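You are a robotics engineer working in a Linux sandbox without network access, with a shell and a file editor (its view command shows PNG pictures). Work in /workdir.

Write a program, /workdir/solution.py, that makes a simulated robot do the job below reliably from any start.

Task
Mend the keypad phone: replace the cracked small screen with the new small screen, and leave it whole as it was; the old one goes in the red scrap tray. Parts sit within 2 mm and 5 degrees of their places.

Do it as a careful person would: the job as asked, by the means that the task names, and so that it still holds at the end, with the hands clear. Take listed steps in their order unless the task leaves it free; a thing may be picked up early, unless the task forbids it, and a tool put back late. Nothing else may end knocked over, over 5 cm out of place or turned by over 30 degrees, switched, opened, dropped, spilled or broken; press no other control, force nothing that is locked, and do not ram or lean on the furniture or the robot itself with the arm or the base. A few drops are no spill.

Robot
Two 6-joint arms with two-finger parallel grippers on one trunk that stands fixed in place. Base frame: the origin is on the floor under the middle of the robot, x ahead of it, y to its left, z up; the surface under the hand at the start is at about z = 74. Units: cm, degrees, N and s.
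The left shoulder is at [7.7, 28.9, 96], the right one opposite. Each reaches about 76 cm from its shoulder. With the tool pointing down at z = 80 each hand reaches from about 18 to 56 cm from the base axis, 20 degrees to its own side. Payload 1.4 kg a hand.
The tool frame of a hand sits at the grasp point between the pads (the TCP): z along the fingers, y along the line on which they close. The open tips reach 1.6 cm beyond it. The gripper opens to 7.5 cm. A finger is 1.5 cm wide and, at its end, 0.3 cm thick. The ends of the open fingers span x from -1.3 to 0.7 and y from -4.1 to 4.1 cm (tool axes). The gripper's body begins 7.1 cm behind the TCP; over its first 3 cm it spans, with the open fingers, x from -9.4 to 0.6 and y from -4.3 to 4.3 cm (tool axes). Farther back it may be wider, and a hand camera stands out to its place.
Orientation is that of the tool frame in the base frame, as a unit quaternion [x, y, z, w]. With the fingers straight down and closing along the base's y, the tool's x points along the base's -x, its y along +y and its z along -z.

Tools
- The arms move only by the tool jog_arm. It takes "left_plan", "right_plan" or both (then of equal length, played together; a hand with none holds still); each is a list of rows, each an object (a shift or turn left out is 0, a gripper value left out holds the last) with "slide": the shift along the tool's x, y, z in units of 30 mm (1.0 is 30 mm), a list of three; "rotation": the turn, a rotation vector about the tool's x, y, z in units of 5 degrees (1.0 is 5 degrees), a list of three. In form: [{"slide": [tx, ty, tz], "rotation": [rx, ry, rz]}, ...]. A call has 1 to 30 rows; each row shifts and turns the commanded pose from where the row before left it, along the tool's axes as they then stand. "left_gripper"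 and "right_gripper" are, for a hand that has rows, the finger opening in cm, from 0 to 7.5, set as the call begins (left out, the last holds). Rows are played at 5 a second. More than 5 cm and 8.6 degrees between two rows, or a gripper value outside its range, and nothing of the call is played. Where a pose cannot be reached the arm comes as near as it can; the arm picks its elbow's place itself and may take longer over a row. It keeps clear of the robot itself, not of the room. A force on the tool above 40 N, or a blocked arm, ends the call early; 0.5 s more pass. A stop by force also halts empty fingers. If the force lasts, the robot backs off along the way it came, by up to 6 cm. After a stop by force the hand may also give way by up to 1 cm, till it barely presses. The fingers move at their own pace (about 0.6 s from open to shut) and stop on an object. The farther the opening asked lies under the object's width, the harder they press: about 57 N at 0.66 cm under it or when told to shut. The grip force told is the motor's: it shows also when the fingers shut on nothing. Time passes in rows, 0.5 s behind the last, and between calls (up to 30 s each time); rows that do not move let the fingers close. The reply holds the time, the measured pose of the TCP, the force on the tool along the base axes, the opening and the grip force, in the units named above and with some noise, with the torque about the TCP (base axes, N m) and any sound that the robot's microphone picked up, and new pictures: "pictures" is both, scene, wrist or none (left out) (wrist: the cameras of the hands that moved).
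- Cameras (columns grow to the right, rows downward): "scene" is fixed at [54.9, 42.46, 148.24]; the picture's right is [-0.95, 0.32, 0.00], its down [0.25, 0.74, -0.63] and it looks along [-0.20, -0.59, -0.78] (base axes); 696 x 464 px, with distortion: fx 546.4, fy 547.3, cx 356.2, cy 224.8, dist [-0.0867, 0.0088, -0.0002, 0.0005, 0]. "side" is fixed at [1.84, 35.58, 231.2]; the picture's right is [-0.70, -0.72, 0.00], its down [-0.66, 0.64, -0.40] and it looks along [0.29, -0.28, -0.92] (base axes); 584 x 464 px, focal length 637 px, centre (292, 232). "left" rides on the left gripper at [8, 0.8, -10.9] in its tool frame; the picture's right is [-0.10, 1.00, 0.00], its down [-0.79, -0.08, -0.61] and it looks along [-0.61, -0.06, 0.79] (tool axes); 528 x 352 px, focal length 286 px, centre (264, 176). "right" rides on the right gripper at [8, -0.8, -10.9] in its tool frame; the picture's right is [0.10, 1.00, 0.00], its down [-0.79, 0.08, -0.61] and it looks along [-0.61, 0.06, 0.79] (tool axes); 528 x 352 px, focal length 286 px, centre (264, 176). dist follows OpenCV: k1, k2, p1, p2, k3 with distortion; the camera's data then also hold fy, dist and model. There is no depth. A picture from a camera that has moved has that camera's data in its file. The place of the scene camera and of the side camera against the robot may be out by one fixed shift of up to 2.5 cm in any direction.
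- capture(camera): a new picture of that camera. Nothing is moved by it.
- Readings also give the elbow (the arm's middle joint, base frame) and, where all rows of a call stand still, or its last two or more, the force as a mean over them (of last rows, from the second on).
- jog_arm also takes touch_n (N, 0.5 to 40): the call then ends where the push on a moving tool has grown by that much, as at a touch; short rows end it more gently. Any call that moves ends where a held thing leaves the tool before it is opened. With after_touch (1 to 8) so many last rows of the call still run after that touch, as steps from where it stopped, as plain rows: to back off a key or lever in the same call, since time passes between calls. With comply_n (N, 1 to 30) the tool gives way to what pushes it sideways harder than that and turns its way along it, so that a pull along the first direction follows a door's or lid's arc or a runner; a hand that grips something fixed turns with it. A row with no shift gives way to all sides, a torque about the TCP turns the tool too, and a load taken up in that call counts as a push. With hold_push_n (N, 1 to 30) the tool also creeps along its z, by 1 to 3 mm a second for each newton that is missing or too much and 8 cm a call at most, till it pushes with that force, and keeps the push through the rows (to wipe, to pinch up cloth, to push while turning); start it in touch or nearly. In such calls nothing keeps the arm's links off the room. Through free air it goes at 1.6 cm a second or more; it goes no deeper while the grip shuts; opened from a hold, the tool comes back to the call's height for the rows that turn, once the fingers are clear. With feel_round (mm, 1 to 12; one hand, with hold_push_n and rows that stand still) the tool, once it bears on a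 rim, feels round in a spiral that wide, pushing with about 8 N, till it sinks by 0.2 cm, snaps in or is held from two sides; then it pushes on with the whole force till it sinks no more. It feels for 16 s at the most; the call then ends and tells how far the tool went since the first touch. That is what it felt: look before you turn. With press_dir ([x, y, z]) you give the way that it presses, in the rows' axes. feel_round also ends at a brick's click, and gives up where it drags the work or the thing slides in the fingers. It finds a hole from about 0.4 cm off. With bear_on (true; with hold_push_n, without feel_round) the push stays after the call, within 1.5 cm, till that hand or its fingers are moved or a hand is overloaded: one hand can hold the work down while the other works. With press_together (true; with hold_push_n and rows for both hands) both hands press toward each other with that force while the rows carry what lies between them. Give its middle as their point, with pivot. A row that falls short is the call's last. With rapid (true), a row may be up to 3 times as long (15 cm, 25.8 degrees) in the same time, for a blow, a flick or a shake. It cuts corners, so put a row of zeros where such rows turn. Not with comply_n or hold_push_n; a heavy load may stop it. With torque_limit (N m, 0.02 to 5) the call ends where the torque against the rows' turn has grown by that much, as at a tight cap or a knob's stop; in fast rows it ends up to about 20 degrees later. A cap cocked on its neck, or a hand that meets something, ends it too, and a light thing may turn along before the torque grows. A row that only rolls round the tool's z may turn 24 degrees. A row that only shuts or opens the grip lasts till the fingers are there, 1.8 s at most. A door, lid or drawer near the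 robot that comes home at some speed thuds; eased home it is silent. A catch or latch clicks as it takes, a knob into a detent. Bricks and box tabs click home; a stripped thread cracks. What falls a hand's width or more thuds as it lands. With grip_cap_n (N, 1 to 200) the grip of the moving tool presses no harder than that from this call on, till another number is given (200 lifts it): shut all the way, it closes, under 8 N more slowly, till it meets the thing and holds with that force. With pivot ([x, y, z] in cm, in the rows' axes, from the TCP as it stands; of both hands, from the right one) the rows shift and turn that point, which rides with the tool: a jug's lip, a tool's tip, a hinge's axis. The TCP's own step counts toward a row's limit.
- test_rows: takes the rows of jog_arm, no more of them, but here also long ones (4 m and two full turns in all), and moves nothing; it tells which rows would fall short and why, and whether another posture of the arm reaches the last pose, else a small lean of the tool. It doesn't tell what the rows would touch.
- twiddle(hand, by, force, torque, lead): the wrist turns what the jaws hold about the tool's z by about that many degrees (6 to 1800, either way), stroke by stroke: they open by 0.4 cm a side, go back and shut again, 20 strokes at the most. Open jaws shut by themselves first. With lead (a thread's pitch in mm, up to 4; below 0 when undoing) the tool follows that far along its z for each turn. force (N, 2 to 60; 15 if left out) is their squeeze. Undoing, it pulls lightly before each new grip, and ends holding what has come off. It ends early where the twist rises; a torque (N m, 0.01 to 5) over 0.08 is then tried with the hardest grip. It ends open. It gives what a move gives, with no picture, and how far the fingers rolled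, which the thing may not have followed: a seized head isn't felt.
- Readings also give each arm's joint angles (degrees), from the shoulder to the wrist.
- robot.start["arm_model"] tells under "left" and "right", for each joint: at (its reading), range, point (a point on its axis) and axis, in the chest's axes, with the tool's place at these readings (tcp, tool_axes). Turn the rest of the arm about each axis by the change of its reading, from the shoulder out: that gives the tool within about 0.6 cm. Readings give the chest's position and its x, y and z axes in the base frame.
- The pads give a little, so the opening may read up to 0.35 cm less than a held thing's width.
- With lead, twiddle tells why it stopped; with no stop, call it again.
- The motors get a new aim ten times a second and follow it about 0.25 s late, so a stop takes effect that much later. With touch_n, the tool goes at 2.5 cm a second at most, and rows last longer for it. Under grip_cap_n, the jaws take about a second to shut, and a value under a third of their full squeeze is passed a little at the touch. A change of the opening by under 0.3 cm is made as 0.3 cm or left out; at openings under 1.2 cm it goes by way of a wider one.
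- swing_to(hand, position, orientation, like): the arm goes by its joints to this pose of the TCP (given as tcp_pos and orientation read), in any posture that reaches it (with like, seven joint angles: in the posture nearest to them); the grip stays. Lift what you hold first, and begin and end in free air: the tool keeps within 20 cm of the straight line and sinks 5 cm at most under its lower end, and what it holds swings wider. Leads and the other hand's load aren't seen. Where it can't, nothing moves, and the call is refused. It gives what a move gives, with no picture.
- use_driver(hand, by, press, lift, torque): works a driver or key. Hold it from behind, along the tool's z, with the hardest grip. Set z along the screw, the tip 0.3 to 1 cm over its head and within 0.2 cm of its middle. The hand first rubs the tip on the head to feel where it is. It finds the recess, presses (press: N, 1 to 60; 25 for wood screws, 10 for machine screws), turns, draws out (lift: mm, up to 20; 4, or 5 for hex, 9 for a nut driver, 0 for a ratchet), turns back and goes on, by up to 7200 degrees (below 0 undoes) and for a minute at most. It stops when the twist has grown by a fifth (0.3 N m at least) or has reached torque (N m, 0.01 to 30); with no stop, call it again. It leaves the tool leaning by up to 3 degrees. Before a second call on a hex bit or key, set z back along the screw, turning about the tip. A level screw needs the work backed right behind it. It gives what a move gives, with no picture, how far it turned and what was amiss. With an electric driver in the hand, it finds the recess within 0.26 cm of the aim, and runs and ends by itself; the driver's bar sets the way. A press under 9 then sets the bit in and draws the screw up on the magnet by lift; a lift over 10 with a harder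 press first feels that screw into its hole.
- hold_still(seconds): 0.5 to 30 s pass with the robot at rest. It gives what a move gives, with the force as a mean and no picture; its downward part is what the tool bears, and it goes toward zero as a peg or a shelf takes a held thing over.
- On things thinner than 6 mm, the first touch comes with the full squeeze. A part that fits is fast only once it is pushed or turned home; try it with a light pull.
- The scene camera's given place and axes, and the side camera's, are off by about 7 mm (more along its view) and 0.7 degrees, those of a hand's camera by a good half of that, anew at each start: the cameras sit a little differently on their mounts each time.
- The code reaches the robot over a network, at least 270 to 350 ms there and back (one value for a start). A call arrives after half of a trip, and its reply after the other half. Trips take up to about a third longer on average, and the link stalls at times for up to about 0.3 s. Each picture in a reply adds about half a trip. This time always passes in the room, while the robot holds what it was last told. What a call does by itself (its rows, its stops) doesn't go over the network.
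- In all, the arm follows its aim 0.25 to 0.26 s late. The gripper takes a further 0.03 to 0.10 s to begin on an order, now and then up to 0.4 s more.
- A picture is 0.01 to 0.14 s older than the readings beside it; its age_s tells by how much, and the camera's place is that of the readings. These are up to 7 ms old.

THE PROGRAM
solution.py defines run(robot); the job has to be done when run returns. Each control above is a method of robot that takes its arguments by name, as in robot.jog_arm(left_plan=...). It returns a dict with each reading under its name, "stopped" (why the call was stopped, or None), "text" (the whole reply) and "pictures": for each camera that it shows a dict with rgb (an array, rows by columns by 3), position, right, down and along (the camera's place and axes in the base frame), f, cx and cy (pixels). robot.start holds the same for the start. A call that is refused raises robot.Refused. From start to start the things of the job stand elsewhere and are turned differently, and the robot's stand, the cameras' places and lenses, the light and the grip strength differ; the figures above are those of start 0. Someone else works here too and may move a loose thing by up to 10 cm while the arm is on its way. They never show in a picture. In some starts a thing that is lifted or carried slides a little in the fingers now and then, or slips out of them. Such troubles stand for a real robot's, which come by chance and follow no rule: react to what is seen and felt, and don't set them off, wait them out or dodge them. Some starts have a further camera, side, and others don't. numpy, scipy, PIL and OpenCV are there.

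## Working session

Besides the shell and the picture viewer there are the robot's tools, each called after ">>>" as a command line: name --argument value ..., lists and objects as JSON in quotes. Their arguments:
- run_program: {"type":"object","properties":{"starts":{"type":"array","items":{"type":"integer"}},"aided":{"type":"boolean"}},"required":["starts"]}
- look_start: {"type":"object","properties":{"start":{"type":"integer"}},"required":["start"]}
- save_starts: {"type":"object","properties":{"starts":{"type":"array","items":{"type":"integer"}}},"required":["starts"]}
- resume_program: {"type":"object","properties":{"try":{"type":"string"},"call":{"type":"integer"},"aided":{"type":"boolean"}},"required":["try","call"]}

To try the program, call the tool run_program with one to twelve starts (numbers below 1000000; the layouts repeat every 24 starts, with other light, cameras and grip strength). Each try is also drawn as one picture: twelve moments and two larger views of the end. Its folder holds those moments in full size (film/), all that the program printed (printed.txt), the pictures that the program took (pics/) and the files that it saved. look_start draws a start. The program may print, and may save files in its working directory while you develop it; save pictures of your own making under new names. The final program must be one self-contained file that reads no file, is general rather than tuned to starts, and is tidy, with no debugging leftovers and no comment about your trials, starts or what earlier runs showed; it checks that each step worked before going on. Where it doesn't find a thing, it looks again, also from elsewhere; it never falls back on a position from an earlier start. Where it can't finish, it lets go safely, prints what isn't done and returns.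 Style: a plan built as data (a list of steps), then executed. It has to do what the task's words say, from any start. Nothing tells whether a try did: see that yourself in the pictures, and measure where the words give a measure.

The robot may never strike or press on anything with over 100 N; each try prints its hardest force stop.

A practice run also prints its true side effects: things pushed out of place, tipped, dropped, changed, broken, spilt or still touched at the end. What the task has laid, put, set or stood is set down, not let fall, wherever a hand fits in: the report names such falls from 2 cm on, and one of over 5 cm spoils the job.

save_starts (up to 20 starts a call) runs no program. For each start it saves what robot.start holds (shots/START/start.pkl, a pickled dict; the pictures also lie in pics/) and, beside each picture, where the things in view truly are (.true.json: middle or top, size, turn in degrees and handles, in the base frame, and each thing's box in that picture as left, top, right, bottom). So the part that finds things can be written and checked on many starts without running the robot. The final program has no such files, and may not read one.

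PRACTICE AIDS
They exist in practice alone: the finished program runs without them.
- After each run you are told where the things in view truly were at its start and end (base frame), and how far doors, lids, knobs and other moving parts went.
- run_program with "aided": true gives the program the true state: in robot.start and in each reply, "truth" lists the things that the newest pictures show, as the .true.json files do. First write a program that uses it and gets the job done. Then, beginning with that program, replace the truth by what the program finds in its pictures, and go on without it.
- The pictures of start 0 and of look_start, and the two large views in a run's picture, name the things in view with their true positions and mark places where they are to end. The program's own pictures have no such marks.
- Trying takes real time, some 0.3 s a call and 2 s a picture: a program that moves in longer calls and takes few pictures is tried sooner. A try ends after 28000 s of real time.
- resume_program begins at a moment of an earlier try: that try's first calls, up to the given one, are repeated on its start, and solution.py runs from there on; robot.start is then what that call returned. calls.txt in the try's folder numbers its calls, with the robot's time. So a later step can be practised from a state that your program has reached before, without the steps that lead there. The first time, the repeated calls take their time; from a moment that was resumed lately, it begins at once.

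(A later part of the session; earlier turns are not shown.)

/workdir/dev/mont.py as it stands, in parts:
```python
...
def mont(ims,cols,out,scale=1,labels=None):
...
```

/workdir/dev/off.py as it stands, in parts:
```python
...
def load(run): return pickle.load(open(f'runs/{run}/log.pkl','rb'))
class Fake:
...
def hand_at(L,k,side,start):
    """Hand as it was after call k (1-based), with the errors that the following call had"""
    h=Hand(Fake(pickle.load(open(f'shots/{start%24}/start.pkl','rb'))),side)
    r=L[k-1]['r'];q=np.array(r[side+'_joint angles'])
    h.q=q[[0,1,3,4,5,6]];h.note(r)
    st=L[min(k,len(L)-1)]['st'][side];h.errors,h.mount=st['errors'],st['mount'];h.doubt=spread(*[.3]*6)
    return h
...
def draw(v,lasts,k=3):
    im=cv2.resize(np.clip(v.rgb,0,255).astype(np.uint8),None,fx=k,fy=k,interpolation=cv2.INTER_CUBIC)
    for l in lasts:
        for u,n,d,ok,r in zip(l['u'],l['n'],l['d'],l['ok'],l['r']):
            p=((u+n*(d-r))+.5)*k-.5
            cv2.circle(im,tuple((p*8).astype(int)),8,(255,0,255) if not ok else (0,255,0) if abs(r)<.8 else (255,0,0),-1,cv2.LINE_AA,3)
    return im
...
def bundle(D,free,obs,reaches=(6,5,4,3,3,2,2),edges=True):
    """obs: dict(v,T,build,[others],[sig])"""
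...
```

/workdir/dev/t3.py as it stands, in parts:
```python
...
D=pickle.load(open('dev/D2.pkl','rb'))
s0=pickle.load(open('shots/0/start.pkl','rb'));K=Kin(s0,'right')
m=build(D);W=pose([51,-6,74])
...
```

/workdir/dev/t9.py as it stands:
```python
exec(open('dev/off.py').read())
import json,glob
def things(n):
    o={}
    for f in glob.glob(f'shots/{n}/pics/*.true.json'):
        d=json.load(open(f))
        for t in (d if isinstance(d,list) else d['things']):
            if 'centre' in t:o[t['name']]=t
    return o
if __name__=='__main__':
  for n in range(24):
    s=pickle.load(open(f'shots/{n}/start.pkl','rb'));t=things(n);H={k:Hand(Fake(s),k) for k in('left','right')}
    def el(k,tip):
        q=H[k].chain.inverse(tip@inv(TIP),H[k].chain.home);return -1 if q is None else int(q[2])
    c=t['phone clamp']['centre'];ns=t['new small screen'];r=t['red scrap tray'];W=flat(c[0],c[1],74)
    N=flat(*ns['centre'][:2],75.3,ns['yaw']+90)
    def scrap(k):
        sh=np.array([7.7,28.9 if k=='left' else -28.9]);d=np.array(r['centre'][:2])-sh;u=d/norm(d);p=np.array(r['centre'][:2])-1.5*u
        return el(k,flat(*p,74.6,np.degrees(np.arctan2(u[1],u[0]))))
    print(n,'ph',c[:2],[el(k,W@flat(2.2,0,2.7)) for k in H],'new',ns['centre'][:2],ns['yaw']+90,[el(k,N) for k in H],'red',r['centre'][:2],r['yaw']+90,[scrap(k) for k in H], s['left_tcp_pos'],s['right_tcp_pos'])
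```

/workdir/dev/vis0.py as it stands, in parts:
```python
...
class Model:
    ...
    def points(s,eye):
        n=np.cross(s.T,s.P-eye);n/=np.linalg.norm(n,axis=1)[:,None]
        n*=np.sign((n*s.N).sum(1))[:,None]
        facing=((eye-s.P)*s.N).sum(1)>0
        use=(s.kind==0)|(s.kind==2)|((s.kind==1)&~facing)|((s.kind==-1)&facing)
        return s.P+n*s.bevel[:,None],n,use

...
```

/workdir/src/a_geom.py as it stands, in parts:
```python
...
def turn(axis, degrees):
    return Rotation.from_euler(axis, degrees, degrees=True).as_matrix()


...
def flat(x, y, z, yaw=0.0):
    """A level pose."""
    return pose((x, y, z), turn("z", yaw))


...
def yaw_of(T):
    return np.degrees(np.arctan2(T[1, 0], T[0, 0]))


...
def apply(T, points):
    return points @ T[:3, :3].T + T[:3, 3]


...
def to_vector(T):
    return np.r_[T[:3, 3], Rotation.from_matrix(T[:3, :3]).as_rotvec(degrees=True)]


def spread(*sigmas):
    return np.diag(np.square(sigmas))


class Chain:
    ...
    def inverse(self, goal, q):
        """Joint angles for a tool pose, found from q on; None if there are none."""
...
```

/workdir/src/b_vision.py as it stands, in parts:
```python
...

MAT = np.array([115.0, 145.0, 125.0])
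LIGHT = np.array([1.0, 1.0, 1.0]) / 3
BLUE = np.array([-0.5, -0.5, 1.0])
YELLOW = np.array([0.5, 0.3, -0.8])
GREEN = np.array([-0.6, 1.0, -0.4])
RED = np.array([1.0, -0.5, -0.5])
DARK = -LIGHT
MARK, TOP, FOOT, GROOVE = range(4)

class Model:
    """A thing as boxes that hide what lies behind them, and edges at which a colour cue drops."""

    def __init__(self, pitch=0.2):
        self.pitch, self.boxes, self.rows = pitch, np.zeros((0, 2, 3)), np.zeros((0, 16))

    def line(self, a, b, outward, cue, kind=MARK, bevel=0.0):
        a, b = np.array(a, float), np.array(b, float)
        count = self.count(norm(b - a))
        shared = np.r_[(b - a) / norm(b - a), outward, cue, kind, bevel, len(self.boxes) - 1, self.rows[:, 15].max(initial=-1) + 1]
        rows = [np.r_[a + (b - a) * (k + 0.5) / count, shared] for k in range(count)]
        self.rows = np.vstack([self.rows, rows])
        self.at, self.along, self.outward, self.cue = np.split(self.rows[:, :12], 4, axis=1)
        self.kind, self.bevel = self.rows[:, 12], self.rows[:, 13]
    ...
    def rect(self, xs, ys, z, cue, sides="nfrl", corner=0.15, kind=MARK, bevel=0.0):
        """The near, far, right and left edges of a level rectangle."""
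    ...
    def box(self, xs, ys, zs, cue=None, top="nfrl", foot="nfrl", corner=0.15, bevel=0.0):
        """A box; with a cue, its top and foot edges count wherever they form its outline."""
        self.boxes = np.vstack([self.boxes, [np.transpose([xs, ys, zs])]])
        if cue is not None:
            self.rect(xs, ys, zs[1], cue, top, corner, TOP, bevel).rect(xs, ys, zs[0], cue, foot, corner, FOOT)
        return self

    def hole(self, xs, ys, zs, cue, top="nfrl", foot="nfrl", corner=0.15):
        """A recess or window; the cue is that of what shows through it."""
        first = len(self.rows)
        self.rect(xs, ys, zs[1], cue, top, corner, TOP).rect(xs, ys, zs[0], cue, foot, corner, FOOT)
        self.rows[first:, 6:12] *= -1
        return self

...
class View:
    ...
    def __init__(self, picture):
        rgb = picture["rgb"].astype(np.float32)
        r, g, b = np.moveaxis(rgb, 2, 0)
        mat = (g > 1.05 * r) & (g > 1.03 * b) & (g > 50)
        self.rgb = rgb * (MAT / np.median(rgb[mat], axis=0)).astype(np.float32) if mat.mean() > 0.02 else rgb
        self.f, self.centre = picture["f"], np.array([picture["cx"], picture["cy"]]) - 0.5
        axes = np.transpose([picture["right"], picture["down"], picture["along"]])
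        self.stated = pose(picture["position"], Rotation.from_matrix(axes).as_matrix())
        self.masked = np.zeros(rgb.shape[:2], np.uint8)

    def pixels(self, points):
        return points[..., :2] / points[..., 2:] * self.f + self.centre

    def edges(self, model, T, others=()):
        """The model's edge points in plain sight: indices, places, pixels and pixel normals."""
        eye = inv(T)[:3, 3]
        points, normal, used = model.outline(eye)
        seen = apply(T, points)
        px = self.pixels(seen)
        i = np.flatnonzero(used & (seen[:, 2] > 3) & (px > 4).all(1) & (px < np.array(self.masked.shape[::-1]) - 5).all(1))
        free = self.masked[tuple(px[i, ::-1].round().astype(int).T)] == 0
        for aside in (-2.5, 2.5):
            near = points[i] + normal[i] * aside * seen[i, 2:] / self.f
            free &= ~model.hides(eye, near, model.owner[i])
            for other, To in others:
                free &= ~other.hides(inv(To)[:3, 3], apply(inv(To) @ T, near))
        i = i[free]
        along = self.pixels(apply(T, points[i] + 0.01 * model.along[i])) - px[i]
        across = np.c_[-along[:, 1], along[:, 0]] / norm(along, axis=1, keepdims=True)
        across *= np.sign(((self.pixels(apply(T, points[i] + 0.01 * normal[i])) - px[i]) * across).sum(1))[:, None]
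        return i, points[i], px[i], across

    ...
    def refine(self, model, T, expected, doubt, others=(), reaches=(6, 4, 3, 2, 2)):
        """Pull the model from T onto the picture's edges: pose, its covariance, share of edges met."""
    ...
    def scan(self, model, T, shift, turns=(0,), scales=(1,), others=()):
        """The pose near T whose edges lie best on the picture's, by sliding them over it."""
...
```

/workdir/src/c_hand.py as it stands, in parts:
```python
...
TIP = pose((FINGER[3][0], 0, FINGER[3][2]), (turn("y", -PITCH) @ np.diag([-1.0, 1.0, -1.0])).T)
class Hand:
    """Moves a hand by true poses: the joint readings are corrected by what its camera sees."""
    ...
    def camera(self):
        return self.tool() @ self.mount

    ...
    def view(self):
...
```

View /workdir/pics/a.png

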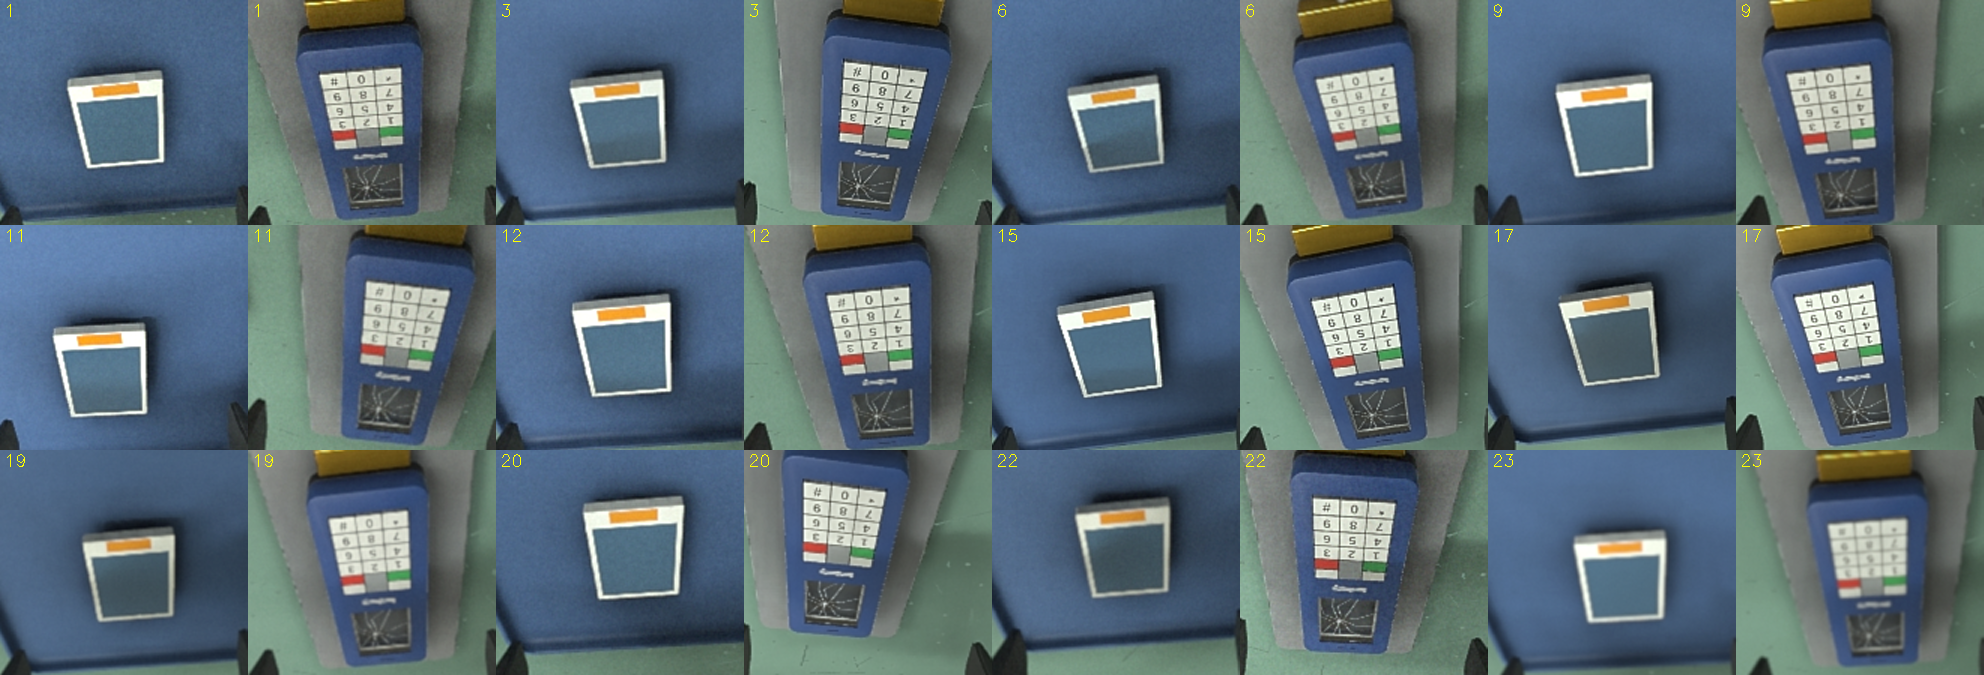

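View /workdir/pics/b.png

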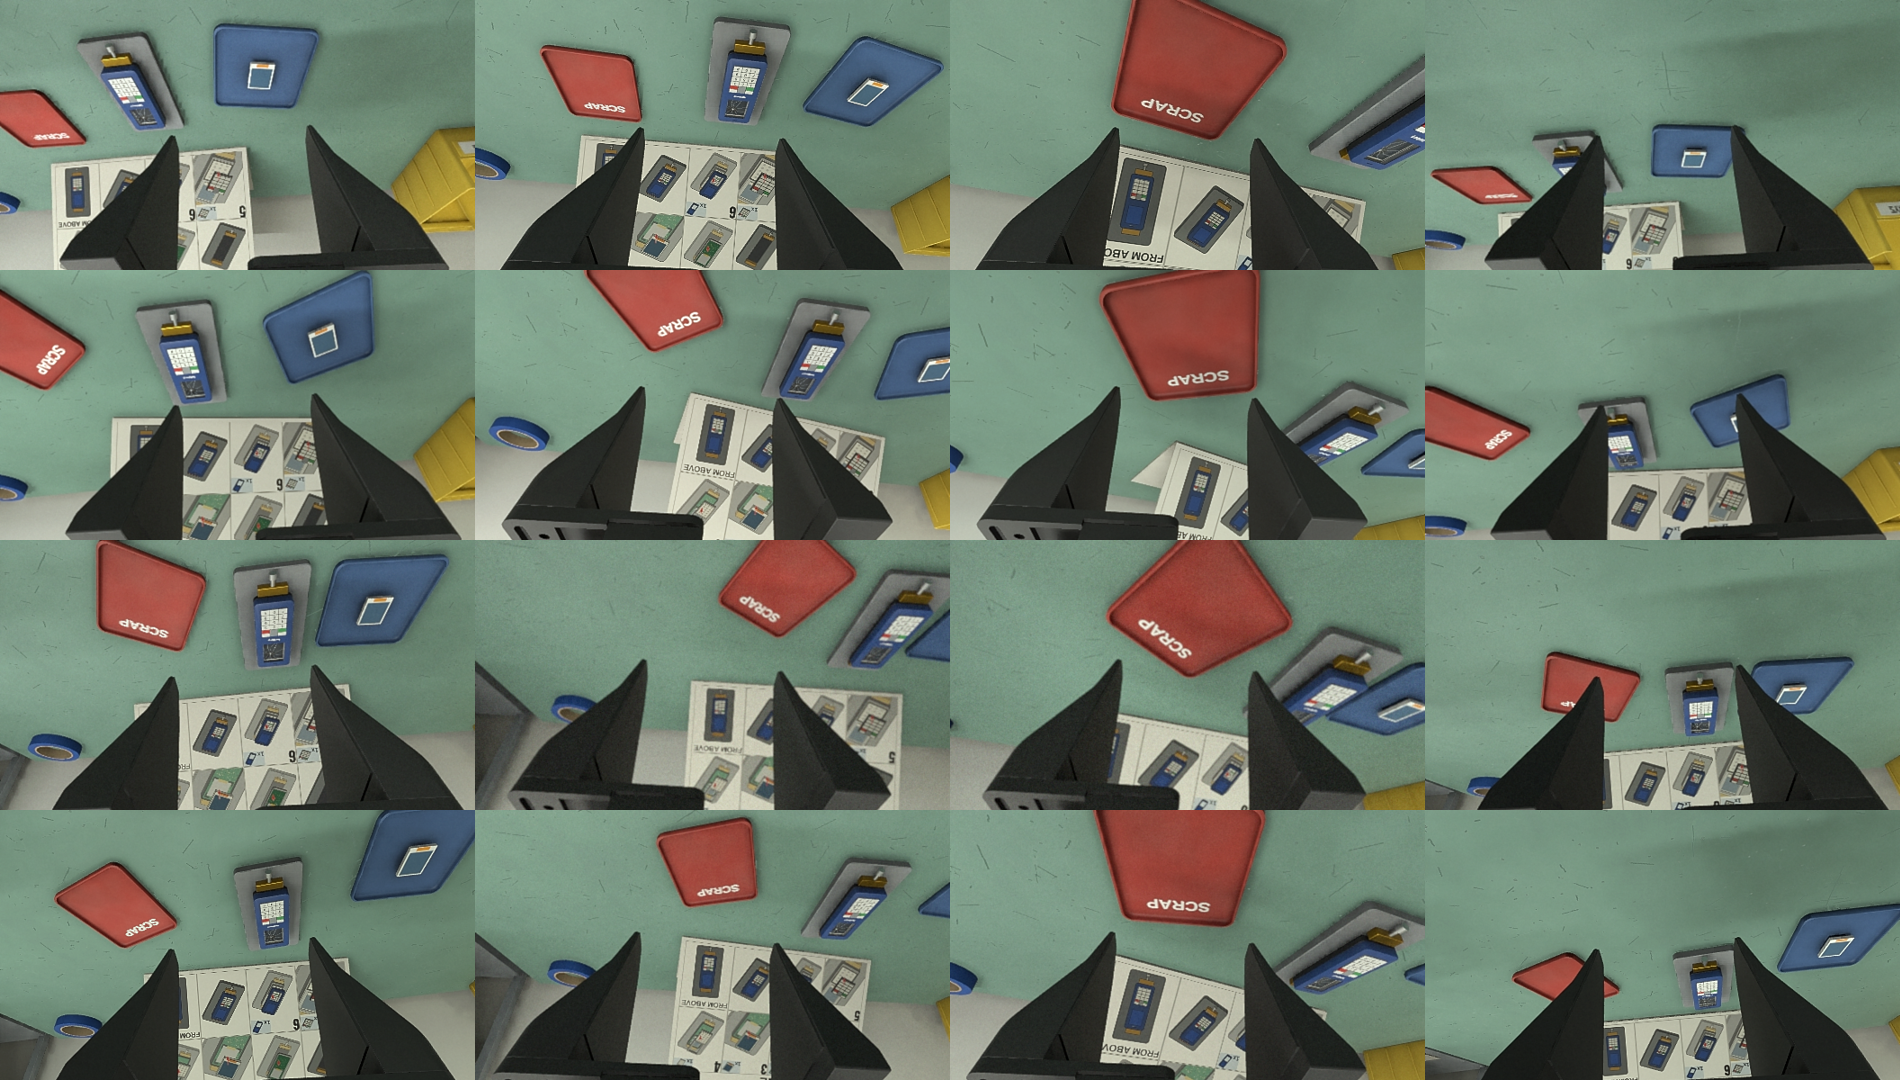

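```bash
cd /workdir && python - <<'EOF'
s=open('src/b_vision.py').read()
s=s.replace('''MAT = np.array([115.0, 145.0, 125.0])
''','''TABLE = 74.0
CELL = 0.25
BENCH = np.stack(np.meshgrid(np.arange(20, 66, CELL), np.arange(-48, 48, CELL), [0.0], indexing="ij"), -1)[:, :, 0]
MAT = np.array([115.0, 145.0, 125.0])
''')
s=s.replace('''class Model:
    """A thing as boxes that hide what lies behind them, and edges at which a colour cue drops."""

    def __init__(self, pitch=0.2):
        self.pitch, self.boxes, self.rows = pitch, np.zeros((0, 2, 3)), np.zeros((0, 16))
''','''def tone(rgb):
    """Colours in units of how much they vary with light and shade."""
    r, g, b = np.moveaxis(np.log(np.float32(rgb) + 20), -1, 0)
    return np.stack([(r - g) / 0.22, (b - g) / 0.22, (r + g + b) / 1.5], -1)


class Model:
    """A thing as coloured patches, boxes that hide what lies behind, and edges where a colour cue drops."""

    def __init__(self, pitch=0.2):
        self.pitch, self.patches, self.boxes, self.rows = pitch, [], np.zeros((0, 2, 3)), np.zeros((0, 16))

    def patch(self, colour, z, *rects):
        self.patches.append((colour, z, rects))
        return self
''')
s=s.replace('''    def edges(self, model, T, others=()):''','''    def from_above(self, camera, colour, z, unseen):
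        """How like this colour each cell of the bench looks, taken to lie at height z."""
        likeness = np.exp(-0.5 * np.square(tone(self.rgb) - tone(colour)).sum(-1))
        seen = apply(inv(camera), BENCH + (0, 0, z))
        px = np.where(seen[..., 2:] > 3, self.pixels(seen), -9).astype(np.float32)
        return cv2.remap(np.where(self.masked, unseen, likeness).astype(np.float32), px, None, cv2.INTER_LINEAR, borderValue=unseen)

    def search(self, camera, model, z):
        """The level pose at height z where the model's patches match best, and how well (0 to 1)."""
        maps = [self.from_above(camera, colour, z + height, 0.1) for colour, height, _ in model.patches]
        half = int(norm(np.abs(model.boxes[..., :2]).max((0, 1))) / CELL) + 6
        cells = np.moveaxis(np.mgrid[-half:half + 1, -half:half + 1], 0, -1) * CELL
        best = None, 0.0
        for yaw in range(-90, 90, 6):
            x, y = np.moveaxis(cells @ turn("z", yaw)[:2, :2], -1, 0)
            score = 1.0
            for likeness, (_, _, rects) in zip(maps, model.patches):
                inside = np.any([(x0 <= x) & (x <= x1) & (y0 <= y) & (y <= y1) for (x0, x1), (y0, y1) in rects], 0)
                score = score * np.maximum(cv2.filter2D(likeness, -1, inside / inside.sum()), 0.01) ** (1 / len(maps))
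            if score.max() > best[1]:
                best = flat(*BENCH[np.unravel_index(score.argmax(), score.shape)][:2], z, yaw), score.max()
        return best

    def edges(self, model, T, others=()):''')
open('src/b_vision.py','w').write(s)
EOF
cat > src/d_models.py <<'EOF'
# ---------------------------------------------------------------- what the things look like
# Each model has its origin under its middle and its x axis toward the phone's screen end.

WHITE, STEEL, BLACK, BRASS, ORANGE = (215, 215, 210), (150, 150, 145), (42, 42, 44), (130, 98, 22), (215, 140, 60)
COVER_BLUE, TRAY_RED, GOOD_GLASS, CRACKED_GLASS = (48, 64, 120), (172, 62, 56), (70, 103, 128), (68, 72, 80)


def span(half):
    return -half, half


def both_sides(xs, near, far):
    return (xs, (near, far)), (xs, (-far, -near))


def clamp_model():
    """The clamp with the phone's body and board in it."""
    model = Model().box(span(8.5), span(4.5), (0, 1.31), -GREEN, foot="", corner=1.0)
    for xs in (-6.69, -5.7), (5.7, 6.69):
        model.box(xs, span(1.78), (1.31, 2.27), YELLOW, corner=0.2)
    model.box((-8.5, -6.7), span(0.5), (1.3, 2.2))
    model.box(span(5.6), span(2.4), (1.8, 2.4), DARK, top="rl", foot="", corner=0.8)
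    model.hole(span(5.27), span(2.06), (2.51, 2.57), GREEN, foot="nrl", corner=0.2)
    model.patch((108, 108, 110), 1.3, *both_sides(span(8), 3.0, 4.3)).patch(BRASS, 2.0, ((-6.8, -5.8), span(1.7)))
    return model.patch(MAT, 0.6, *both_sides(span(8), 5.0, 5.8))


def tray_model():
    model = Model(pitch=0.4).box(span(6.5), span(6), (0, 0.4)).rect(span(6.5), span(6), 1.1, RED, corner=1.2)
    return model.patch(TRAY_RED, 0.8, (span(6.2), span(5.7))).patch(MAT, 0.8, *both_sides(span(6), 6.4, 7.2))


def screen_model(glass):
    model = Model(pitch=0.12).box(span(2.05), span(1.6), (0, 0.48)).rect(span(2.07), span(1.6), 0.48, LIGHT)
    model.rect((-1.4, 1.86), span(1.42), 0.48, DARK).rect((-2.0, -1.56), span(0.78), 0.48, YELLOW, corner=0.1)
    model.patch(glass, 0.48, ((-1.2, 1.7), span(1.25))).patch(ORANGE, 0.48, ((-2.0, -1.56), span(0.7)))
    return model.patch(WHITE, 0.48, *both_sides((-2.05, -1.45), 0.9, 1.55))


def keypad_model(model=None, x=0.0, z=0.0):
    model, top = model or Model(), z + 0.54
    model.box((x - 2.3, x + 2.3), span(1.8), (z, z + 0.2)).box((x - 2.07, x + 2.07), span(1.56), (z, top))
    model.rect((x - 2.06, x + 2.06), span(1.56), top, LIGHT, "nrl").patch(WHITE, top, ((x - 2, x + 0.9), span(1.5)))
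    for side, cue, colour in (1, GREEN, (65, 150, 85)), (-1, RED, (185, 55, 50)):
        key = (x + 0.935, x + 1.47), sorted((side * 0.53, side * 1.56))
        model.rect(*key, top, cue, "nf").patch(colour, top, key)
        model.line((x - 1.95, side * 0.527, top), (x + 0.85, side * 0.527, top), (0, 1, 0), DARK, GROOVE)
    for row in -1.337, -0.585, 0.167:
        model.line((x + row, -1.4, top), (x + row, 1.4, top), (1, 0, 0), DARK, GROOVE)
    return model


def carrier_model():
    model = Model().box(span(5.25), span(2.05), (0, 0.57)).rect((0.3, 4.92), span(1.46), 0.57, DARK, "frl")
    model.rect((0, 5.27), span(2.045), 0.57, LIGHT - GREEN, "frl", kind=TOP).rect((-5.05, -0.15), span(1.98), 0.73, DARK, "rl")
    model.line((-5.19, -1.8, 0.57), (-5.19, 1.8, 0.57), (1, 0, 0), LIGHT, GROOVE)
    return model.patch(STEEL, 0.57, *both_sides((0.2, 5.1), 1.5, 2.0)).patch(BLACK, 0.7, *both_sides((-5, -0.3), 1.7, 2.0))


def cover_model():
    model = Model().box(span(5.6), span(2.395), (0, 1.1), BLUE, corner=0.8, bevel=0.16)
    model.rect((0.885, 4.52), span(1.503), 1.1, -BLUE).rect((-4.755, -0.48), span(1.612), 1.1, -BLUE, "nrl")
    model.patch(COVER_BLUE, 1.1, *both_sides(span(5.2), 1.7, 2.3), ((-5.5, -4.8), span(2)), ((4.6, 5.5), span(2)))
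    return model.patch(MAT * 0.8, 1.1, ((-4.5, -1.2), span(1.2)))
EOF
cat > dev/t11.py <<'EOF'
exec(open('dev/t9.py').read().split("if __name__")[0])
import time
M={'phone clamp':(clamp_model(),74),'red scrap tray':(tray_model(),74),'new small screen':(screen_model(GOOD_GLASS),75.1),'old':(screen_model(CRACKED_GLASS),74),'cover':(cover_model(),74),'carrier':(carrier_model(),74),'keypad':(keypad_model(),77.1)}
t0=time.time()
for n in [1,3,6,9,11,12,15,17,19,20,22,23]:
    L=load(f'009_start{n}');t=things(n)
    for k,l in enumerate(L):
        if l['tag']=='survey':
            side=list(l['r']['pictures'])[0];h=hand_at(L,k+1,side,n);v=h.view();o=[]
            for name,(m,z) in M.items():
                P,s=v.search(h.camera(),m,z)
                o.append('%s %.2f'%(name[:5],s)+(' (%.0f %.0f %.0f)'%(*(P[:2,3]-t[name]['centre'][:2]),yaw_of(P)-t[name]['yaw']-90) if name in t else ''))
            print(n,side[0],' | '.join(o))
print(time.time()-t0)
L=load('008_start0')
for k in (12,13,24,47,48,68):
    k=k if L[k-1]['r']['pictures'] else k+1
    h=hand_at(L,k,'right',0);v=h.view()
    print(k,' | '.join('%s %.2f %s'%(name[:5],s,to_vector(P)[[0,1,5]].round()) for name,(m,z) in M.items() for P,s in [v.search(h.camera(),m,74.6 if name=='keypad' else z)]))
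EOF
python dev/t11.py
```

```text
1 l phone 0.77 (0 -0 0) | red s 0.52 (-0 1 -5) | new s 0.76 (0 -0 1) | old 0.66 | cover 0.49 | carri 0.59 | keypa 0.38 (-0 -0 0)
1 r phone 0.73 (2 2 0) | red s 0.78 (0 2 1) | new s 0.33 (3 -21 -17) | old 0.37 | cover 0.54 | carri 0.64 | keypa 0.46 (2 2 0)
3 l phone 0.73 (2 0 0) | red s 0.54 (2 1 -5) | new s 0.72 (1 0 4) | old 0.53 | cover 0.49 | carri 0.64 | keypa 0.28 (1 0 0)
3 r phone 0.79 (0 0 0) | red s 0.71 (0 1 1) | new s 0.75 (1 1 -8) | old 0.68 | cover 0.51 | carri 0.59 | keypa 0.45 (1 0 0)
6 l phone 0.78 (0 -0 0) | red s 0.69 (2 -0 0) | new s 0.45 (-2 -1 7) | old 0.40 | cover 0.50 | carri 0.59 | keypa 0.33 (0 -0 6)
6 r phone 0.61 (6 4 -6) | red s 0.56 (1 2 72) | new s 0.32 (4 -16 43) | old 0.36 | cover 0.52 | carri 0.68 | keypa 0.41 (7 5 -12)
9 l phone 0.78 (2 -2 0) | red s 0.47 (3 -2 -105) | new s 0.63 (1 -2 3) | old 0.59 | cover 0.50 | carri 0.62 | keypa 0.39 (2 -2 0)
9 r phone 0.75 (1 1 0) | red s 0.60 (2 2 -3) | new s 0.48 (2 2 -3) | old 0.46 | cover 0.55 | carri 0.61 | keypa 0.43 (1 1 0)
11 l phone 0.63 (2 -5 -12) | red s 0.34 (4 -4 -7) | new s 0.65 (5 -3 -2) | old 0.53 | cover 0.51 | carri 0.68 | keypa 0.41 (3 -5 0)
11 r phone 0.80 (1 2 0) | red s 0.63 (3 2 -1) | new s 0.57 (1 3 -2) | old 0.51 | cover 0.56 | carri 0.60 | keypa 0.37 (1 2 0)
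12 l phone 0.78 (2 -0 0) | red s 0.67 (3 -1 0) | new s 0.79 (2 0 4) | old 0.71 | cover 0.53 | carri 0.60 | keypa 0.49 (2 -0 0)
12 r phone 0.60 (0 2 6) | red s 0.68 (0 1 0) | new s 0.32 (-4 -12 34) | old 0.34 | cover 0.57 | carri 0.64 | keypa 0.27 (0 1 0)
15 l phone 0.73 (1 0 6) | red s 0.51 (0 -1 -59) | new s 0.78 (-1 -0 10) | old 0.67 | cover 0.52 | carri 0.63 | keypa 0.35 (1 0 6)
15 r phone 0.61 (-2 -2 0) | red s 0.73 (-3 -1 1) | new s 0.31 (-1 -20 -14) | old 0.30 | cover 0.53 | carri 0.61 | keypa 0.21 (-3 -2 0)
17 l phone 0.81 (2 -1 0) | red s 0.47 (1 -2 -71) | new s 0.79 (1 -1 4) | old 0.70 | cover 0.48 | carri 0.61 | keypa 0.44 (2 -0 0)
17 r phone 0.69 (-1 4 12) | red s 0.72 (1 3 1) | new s 0.32 (-1 -13 16) | old 0.33 | cover 0.56 | carri 0.62 | keypa 0.57 (-0 4 0)
19 l phone 0.82 (1 -0 0) | red s 0.71 (1 -1 -2) | new s 0.37 (3 -26 46) | old 0.40 | cover 0.49 | carri 0.58 | keypa 0.30 (1 -0 0)
19 r phone 0.62 (-3 -2 6) | red s 0.73 (-2 -1 4) | new s 0.31 (-2 -27 10) | old 0.32 | cover 0.54 | carri 0.64 | keypa 0.35 (-4 -2 6)
20 l phone 0.73 (-1 1 0) | red s 0.27 (-1 2 -88) | new s 0.62 (-0 0 1) | old 0.49 | cover 0.50 | carri 0.63 | keypa 0.30 (-1 1 -6)
20 r phone 0.72 (-1 -2 0) | red s 0.52 (1 0 2) | new s 0.67 (-1 -3 1) | old 0.57 | cover 0.52 | carri 0.62 | keypa 0.35 (-2 -2 0)
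22 l phone 0.73 (0 1 0) | red s 0.45 (0 2 1) | new s 0.65 (0 0 -3) | old 0.58 | cover 0.50 | carri 0.65 | keypa 0.21 (17 6 -90)
22 r phone 0.82 (0 -1 0) | red s 0.67 (1 -1 1) | new s 0.71 (-2 -2 -3) | old 0.64 | cover 0.53 | carri 0.63 | keypa 0.43 (-0 -1 0)
23 l phone 0.77 (0 1 0) | red s 0.57 (-0 2 -2) | new s 0.47 (1 1 -2) | old 0.43 | cover 0.49 | carri 0.58 | keypa 0.21 (17 -4 -90)
23 r phone 0.73 (-0 2 0) | red s 0.69 (-0 2 4) | new s 0.41 (-0 3 -2) | old 0.39 | cover 0.56 | carri 0.61 | keypa 0.47 (-0 2 0)
53.99880528450012
13 phone 0.67 [51. -6.  0.] | red s 0.28 [ 52. -27. -24.] | new s 0.48 [55. -6.  6.] | old 0.70 [56. -6.  6.] | cover 0.35 [46.  7. 66.] | carri 0.70 [ 48.  -8. -90.] | keypa 0.69 [51. -6.  0.]
13 phone 0.67 [51. -6.  0.] | red s 0.28 [ 52. -27. -24.] | new s 0.48 [55. -6.  6.] | old 0.70 [56. -6.  6.] | cover 0.35 [46.  7. 66.] | carri 0.70 [ 48.  -8. -90.] | keypa 0.69 [51. -6.  0.]
25 phone 0.53 [ 64.  -8. -12.] | red s 0.23 [52. 18. 42.] | new s 0.55 [55. -6. -6.] | old 0.78 [56. -6.  0.] | cover 0.26 [51. 10. 78.] | carri 0.63 [ 56. -10. -90.] | keypa 0.28 [ 48.  -3. -90.]
47 phone 0.46 [63. -2. 24.] | red s 0.23 [50. 16. 42.] | new s 0.61 [55. -6.  0.] | old 0.78 [56. -6.  6.] | cover 0.26 [48.  6. 84.] | carri 0.63 [59. -7.  0.] | keypa 0.28 [ 48.  -3. -90.]
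48 phone 0.53 [51. -5.  0.] | red s 0.35 [ 50. -24.  78.] | new s 0.57 [ 46.  15. -24.] | old 0.58 [ 48.  18. -24.] | cover 0.61 [ 34. -13.   0.] | carri 0.81 [34. -6.  0.] | keypa 0.78 [31. -6.  0.]
68 phone 0.34 [46. -6. 18.] | red s 0.36 [ 50. -25. -24.] | new s 0.32 [50. 16. -6.] | old 0.29 [53. 20. -6.] | cover 0.67 [ 34. -13.   0.] | carri 0.63 [58. -8. 12.] | keypa 0.20 [ 52. -33.  30.]
```

```bash
cd /workdir && python - <<'EOF'
s=open('src/b_vision.py').read()
a=s.index('def tone(rgb)');b=s.index('class Model')
s=s[:a]+'''def likeness(rgb, colour):
    """How like this colour the pixels are (0 to 1), with leeway for light and shade."""
    r, g, b = np.moveaxis(np.log((rgb + 20) / np.float32(np.add(colour, 20))), -1, 0)
    leeway = 0.07 + 0.15 * np.ptp(np.log(np.add(colour, 20)))
    return np.exp(-0.5 * (((r - g) ** 2 + (b - g) ** 2) / leeway ** 2 + ((r + g + b) / 1.4) ** 2))


'''+s[b:]
s=s.replace('''        likeness = np.exp(-0.5 * np.square(tone(self.rgb) - tone(colour)).sum(-1))
''','''        like = np.where(self.masked, unseen, likeness(self.soft, colour)).astype(np.float32)
''').replace("cv2.remap(np.where(self.masked, unseen, likeness).astype(np.float32), px,","cv2.remap(like, px,")
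s=s.replace("for likeness, (_, _, rects) in zip","for like, (_, _, rects) in zip").replace("cv2.filter2D(likeness, -1","cv2.filter2D(like, -1")
s=s.replace("        self.f, self.centre =","        self.soft = cv2.GaussianBlur(self.rgb, (0, 0), 0.6)\n        self.f, self.centre =")
open('src/b_vision.py','w').write(s)
s=open('src/d_models.py').read()
s=s.replace("    return model.patch(MAT * 0.8, 1.1, ((-4.5, -1.2), span(1.2)))","    return model.patch(MAT * 0.75, 1.1, ((-4.5, -1.2), span(1.2))).patch((85, 95, 85), 1.1, ((1.2, 4.0), span(1.2)))")
open('src/d_models.py','w').write(s)
EOF
sed -i "s/'carrier':(carrier_model(),74)/'carrier':(keypad_model(carrier_model(),-2.6,.6),74),'bare':(carrier_model(),74)/; s/for n in \[1,3,6,9,11,12,15,17,19,20,22,23\]/for n in [1,6,11,19,22,23]/" dev/t11.py; python dev/t11.py
```

```text
1 l phone 0.72 (0 -0 0) | red s 0.49 (-0 1 -5) | new s 0.65 (0 -0 1) | old 0.32 | cover 0.41 | carri 0.16 | bare 0.40 | keypa 0.25 (-0 -0 0)
1 r phone 0.64 (2 2 0) | red s 0.75 (0 2 1) | new s 0.25 (3 -18 -29) | old 0.29 | cover 0.45 | carri 0.17 | bare 0.43 | keypa 0.30 (2 2 0)
6 l phone 0.69 (0 0 6) | red s 0.64 (2 -0 0) | new s 0.40 (-2 -1 7) | old 0.27 | cover 0.43 | carri 0.14 | bare 0.34 | keypa 0.19 (0 -0 6)
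6 r phone 0.49 (6 4 -6) | red s 0.52 (0 2 0) | new s 0.25 (3 -18 -5) | old 0.23 | cover 0.45 | carri 0.15 | bare 0.42 | keypa 0.27 (7 5 -12)
11 l phone 0.50 (3 -4 0) | red s 0.32 (4 -4 -7) | new s 0.55 (5 -3 -2) | old 0.33 | cover 0.40 | carri 0.17 | bare 0.47 | keypa 0.26 (3 -5 0)
11 r phone 0.74 (1 2 0) | red s 0.60 (3 2 -1) | new s 0.47 (1 3 -2) | old 0.29 | cover 0.42 | carri 0.14 | bare 0.39 | keypa 0.22 (1 2 0)
19 l phone 0.74 (1 -0 0) | red s 0.65 (1 -1 -2) | new s 0.29 (-1 -4 -56) | old 0.29 | cover 0.42 | carri 0.14 | bare 0.37 | keypa 0.17 (1 -0 0)
19 r phone 0.53 (-3 -2 6) | red s 0.71 (-2 -1 4) | new s 0.24 (-2 -27 10) | old 0.22 | cover 0.45 | carri 0.17 | bare 0.41 | keypa 0.23 (-4 -2 6)
22 l phone 0.64 (0 1 0) | red s 0.42 (0 2 1) | new s 0.55 (0 0 -3) | old 0.34 | cover 0.41 | carri 0.14 | bare 0.42 | keypa 0.18 (17 6 -90)
22 r phone 0.74 (0 -1 0) | red s 0.61 (1 -1 1) | new s 0.61 (-2 -2 -3) | old 0.36 | cover 0.43 | carri 0.16 | bare 0.38 | keypa 0.30 (-0 -1 0)
23 l phone 0.68 (0 1 0) | red s 0.53 (-1 2 -2) | new s 0.42 (1 1 -2) | old 0.32 | cover 0.44 | carri 0.13 | bare 0.38 | keypa 0.18 (17 -4 -90)
23 r phone 0.64 (-0 2 0) | red s 0.66 (-0 2 4) | new s 0.36 (-0 3 -2) | old 0.29 | cover 0.45 | carri 0.18 | bare 0.40 | keypa 0.33 (-0 2 0)
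35.03168082237244
13 phone 0.62 [51. -6.  0.] | red s 0.28 [ 52. -27. -24.] | new s 0.26 [55. -6.  6.] | old 0.51 [56. -6.  6.] | cover 0.30 [ 46.   1. -84.] | carri 0.50 [54. -6.  0.] | bare 0.46 [ 49.  -7. -12.] | keypa 0.65 [51. -6.  0.]
13 phone 0.62 [51. -6.  0.] | red s 0.28 [ 52. -27. -24.] | new s 0.26 [55. -6.  6.] | old 0.51 [56. -6.  6.] | cover 0.30 [ 46.   1. -84.] | carri 0.50 [54. -6.  0.] | bare 0.46 [ 49.  -7. -12.] | keypa 0.65 [51. -6.  0.]
25 phone 0.36 [ 64.  -7. -12.] | red s 0.23 [51. 18. 42.] | new s 0.35 [55. -6.  0.] | old 0.67 [56. -6.  0.] | cover 0.27 [ 49.   1. -84.] | carri 0.20 [ 49.  -6. -66.] | bare 0.37 [55. -7. -6.] | keypa 0.25 [ 48.  -4. -90.]
47 phone 0.33 [53. -6.  0.] | red s 0.23 [51. 17. 42.] | new s 0.38 [55. -6.  0.] | old 0.68 [56. -6.  6.] | cover 0.27 [64. 18. 42.] | carri 0.20 [ 48.  -6. -66.] | bare 0.36 [ 55.  -6. -84.] | keypa 0.25 [ 48.  -4. -90.]
48 phone 0.51 [52. -5.  0.] | red s 0.33 [ 50. -25.  72.] | new s 0.41 [ 46.  14. -36.] | old 0.35 [ 48.  18. -24.] | cover 0.56 [ 34. -13.   0.] | carri 0.61 [34. -6.  0.] | bare 0.49 [34. -6.  0.] | keypa 0.70 [31. -6.  0.]
68 phone 0.27 [50. -5.  0.] | red s 0.35 [ 49. -25. -24.] | new s 0.26 [ 48.  14. -12.] | old 0.20 [50. 18. 18.] | cover 0.64 [ 34. -13.   0.] | carri 0.16 [62. -7. 18.] | bare 0.39 [57. -8. 12.] | keypa 0.16 [60. -8. 12.]
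```

```bash
cd /workdir && cat > dev/t12.py <<'EOF'
exec(open('dev/t9.py').read().split("if __name__")[0])
s=pickle.load(open('shots/0/start.pkl','rb'));h=Hand(Fake(s),'left');print(h.chain.limits.tolist(),h.chain.points[:2])
for x in (24,27,30,33,36,39,42,45):
    o=[]
    for y in range(-12,42,4):
        q=h.chain.inverse(flat(x,y,74.3)@inv(TIP),h.chain.home)
        o.append('  - ' if q is None else '%3d%s'%(q[2],' ' if ((q>h.chain.limits[:,0]+4)&(q<h.chain.limits[:,1]-4)).all() else '!'))
    print(x,' '.join(o))
D=dict(x=6.5,y=6.,z=1.1,fx=6.3,fy=5.8)
def tray(D): return Model(pitch=.4).box(span(D['x']),span(D['y']),(0,D['z'])).rect(span(D['x']),span(D['y']),D['z'],RED,corner=1.2,kind=TOP).rect(span(D['fx']),span(D['fy']),0,RED,corner=1.2,kind=FOOT)
obs=[]
for n in [1,3,6,9,11,12,15,17,19,20,22,23]:
    L=load(f'009_start{n}');t=things(n)['red scrap tray']
    for k,l in enumerate(L):
        if l['tag']=='red scrap tray' and l['r']['pictures']:
            h=hand_at(L,k+1,'right',n);v=h.view();P=flat(*t['centre'][:2],74,t['yaw']+90);m=tray(D)
            T=v.scan(m,inv(h.camera())@P,60,(-6,-3,0,3,6),(.85,.92,1,1.08,1.16));T,_,sh=v.refine(m,T,T,spread(1,1,1,4,4,4),reaches=(10,8,6,4,3,2));print('%.2f'%sh,end=' ')
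            if sh>.5:obs.append(dict(v=v,T=T,build=tray))
print(t)
D=bundle(D,dict(x=.3,y=.3,z=.1,fx=.5,fy=.5),obs)
mont([draw(o['v'],[o],1)[:260] for o in obs[:6]],3,'pics/a.png')
EOF
python dev/t12.py
```

```text
[[-148.0, 173.0], [-88.0, 118.0], [2.0, 175.0], [-88.0, 88.0], [2.0, 178.0], [-118.0, 118.0]] [[ 6.01 29.99 91.91]
 [ 7.71 28.93 96.  ]]
24  83   97  108  119  129  137  145  152  158  163  165  165  163  158 
27  79   93  105  115  125  133  141  147  153  156  158  158  156  152 
30  74   88  100  111  120  128  135  141  146  150  152  152  150  146 
33  68   83   95  105  114  122  129  135  140  143  145  145  143  140 
36  60   76   89   99  108  116  123  129  133  136  137  137  136  133 
39  50   68   82   93  102  110  116  121  125  128  130  130  128  125 
42  34   58   73   85   94  102  109  114  118  120  122  122  120  118 
45   -   45   63   76   86   94  100  106  109  112  113  113  112  109 
1.00 0.99 1.00 1.00 1.00 1.00 1.00 1.00 1.00 1.00 1.00 1.00 1.00 1.00 1.00 1.00 1.00 0.89 1.00 1.00 1.00 1.00 1.00 1.00 {'name': 'red scrap tray', 'centre': [48.9, -16.8, 74.5], 'size': [12.0, 13.0, 1.1], 'yaw': -118.0, 'tilt': 0, 'foot_top_z': [74.0, 75.1], 'box': [37, 152, 121, 228]}
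x=6.512(210) y=6.000(62) z=1.076(92) fx=6.340(164) fy=5.829(100)
tray [6.5, 0.0, 1.1]T n554 in1.00 m0.00 s0.09; [0.0, -6.0, 1.1]T n434 in0.98 m0.00 s0.07; [0.0, 6.0, 1.1]T n598 in1.00 m0.00 s0.07; [-6.3, 0.0, 0.0]F n190 in1.00 m-0.01 s0.07; [0.0, -5.8, 0.0]F n103 in1.00 m0.00 s0.08
```

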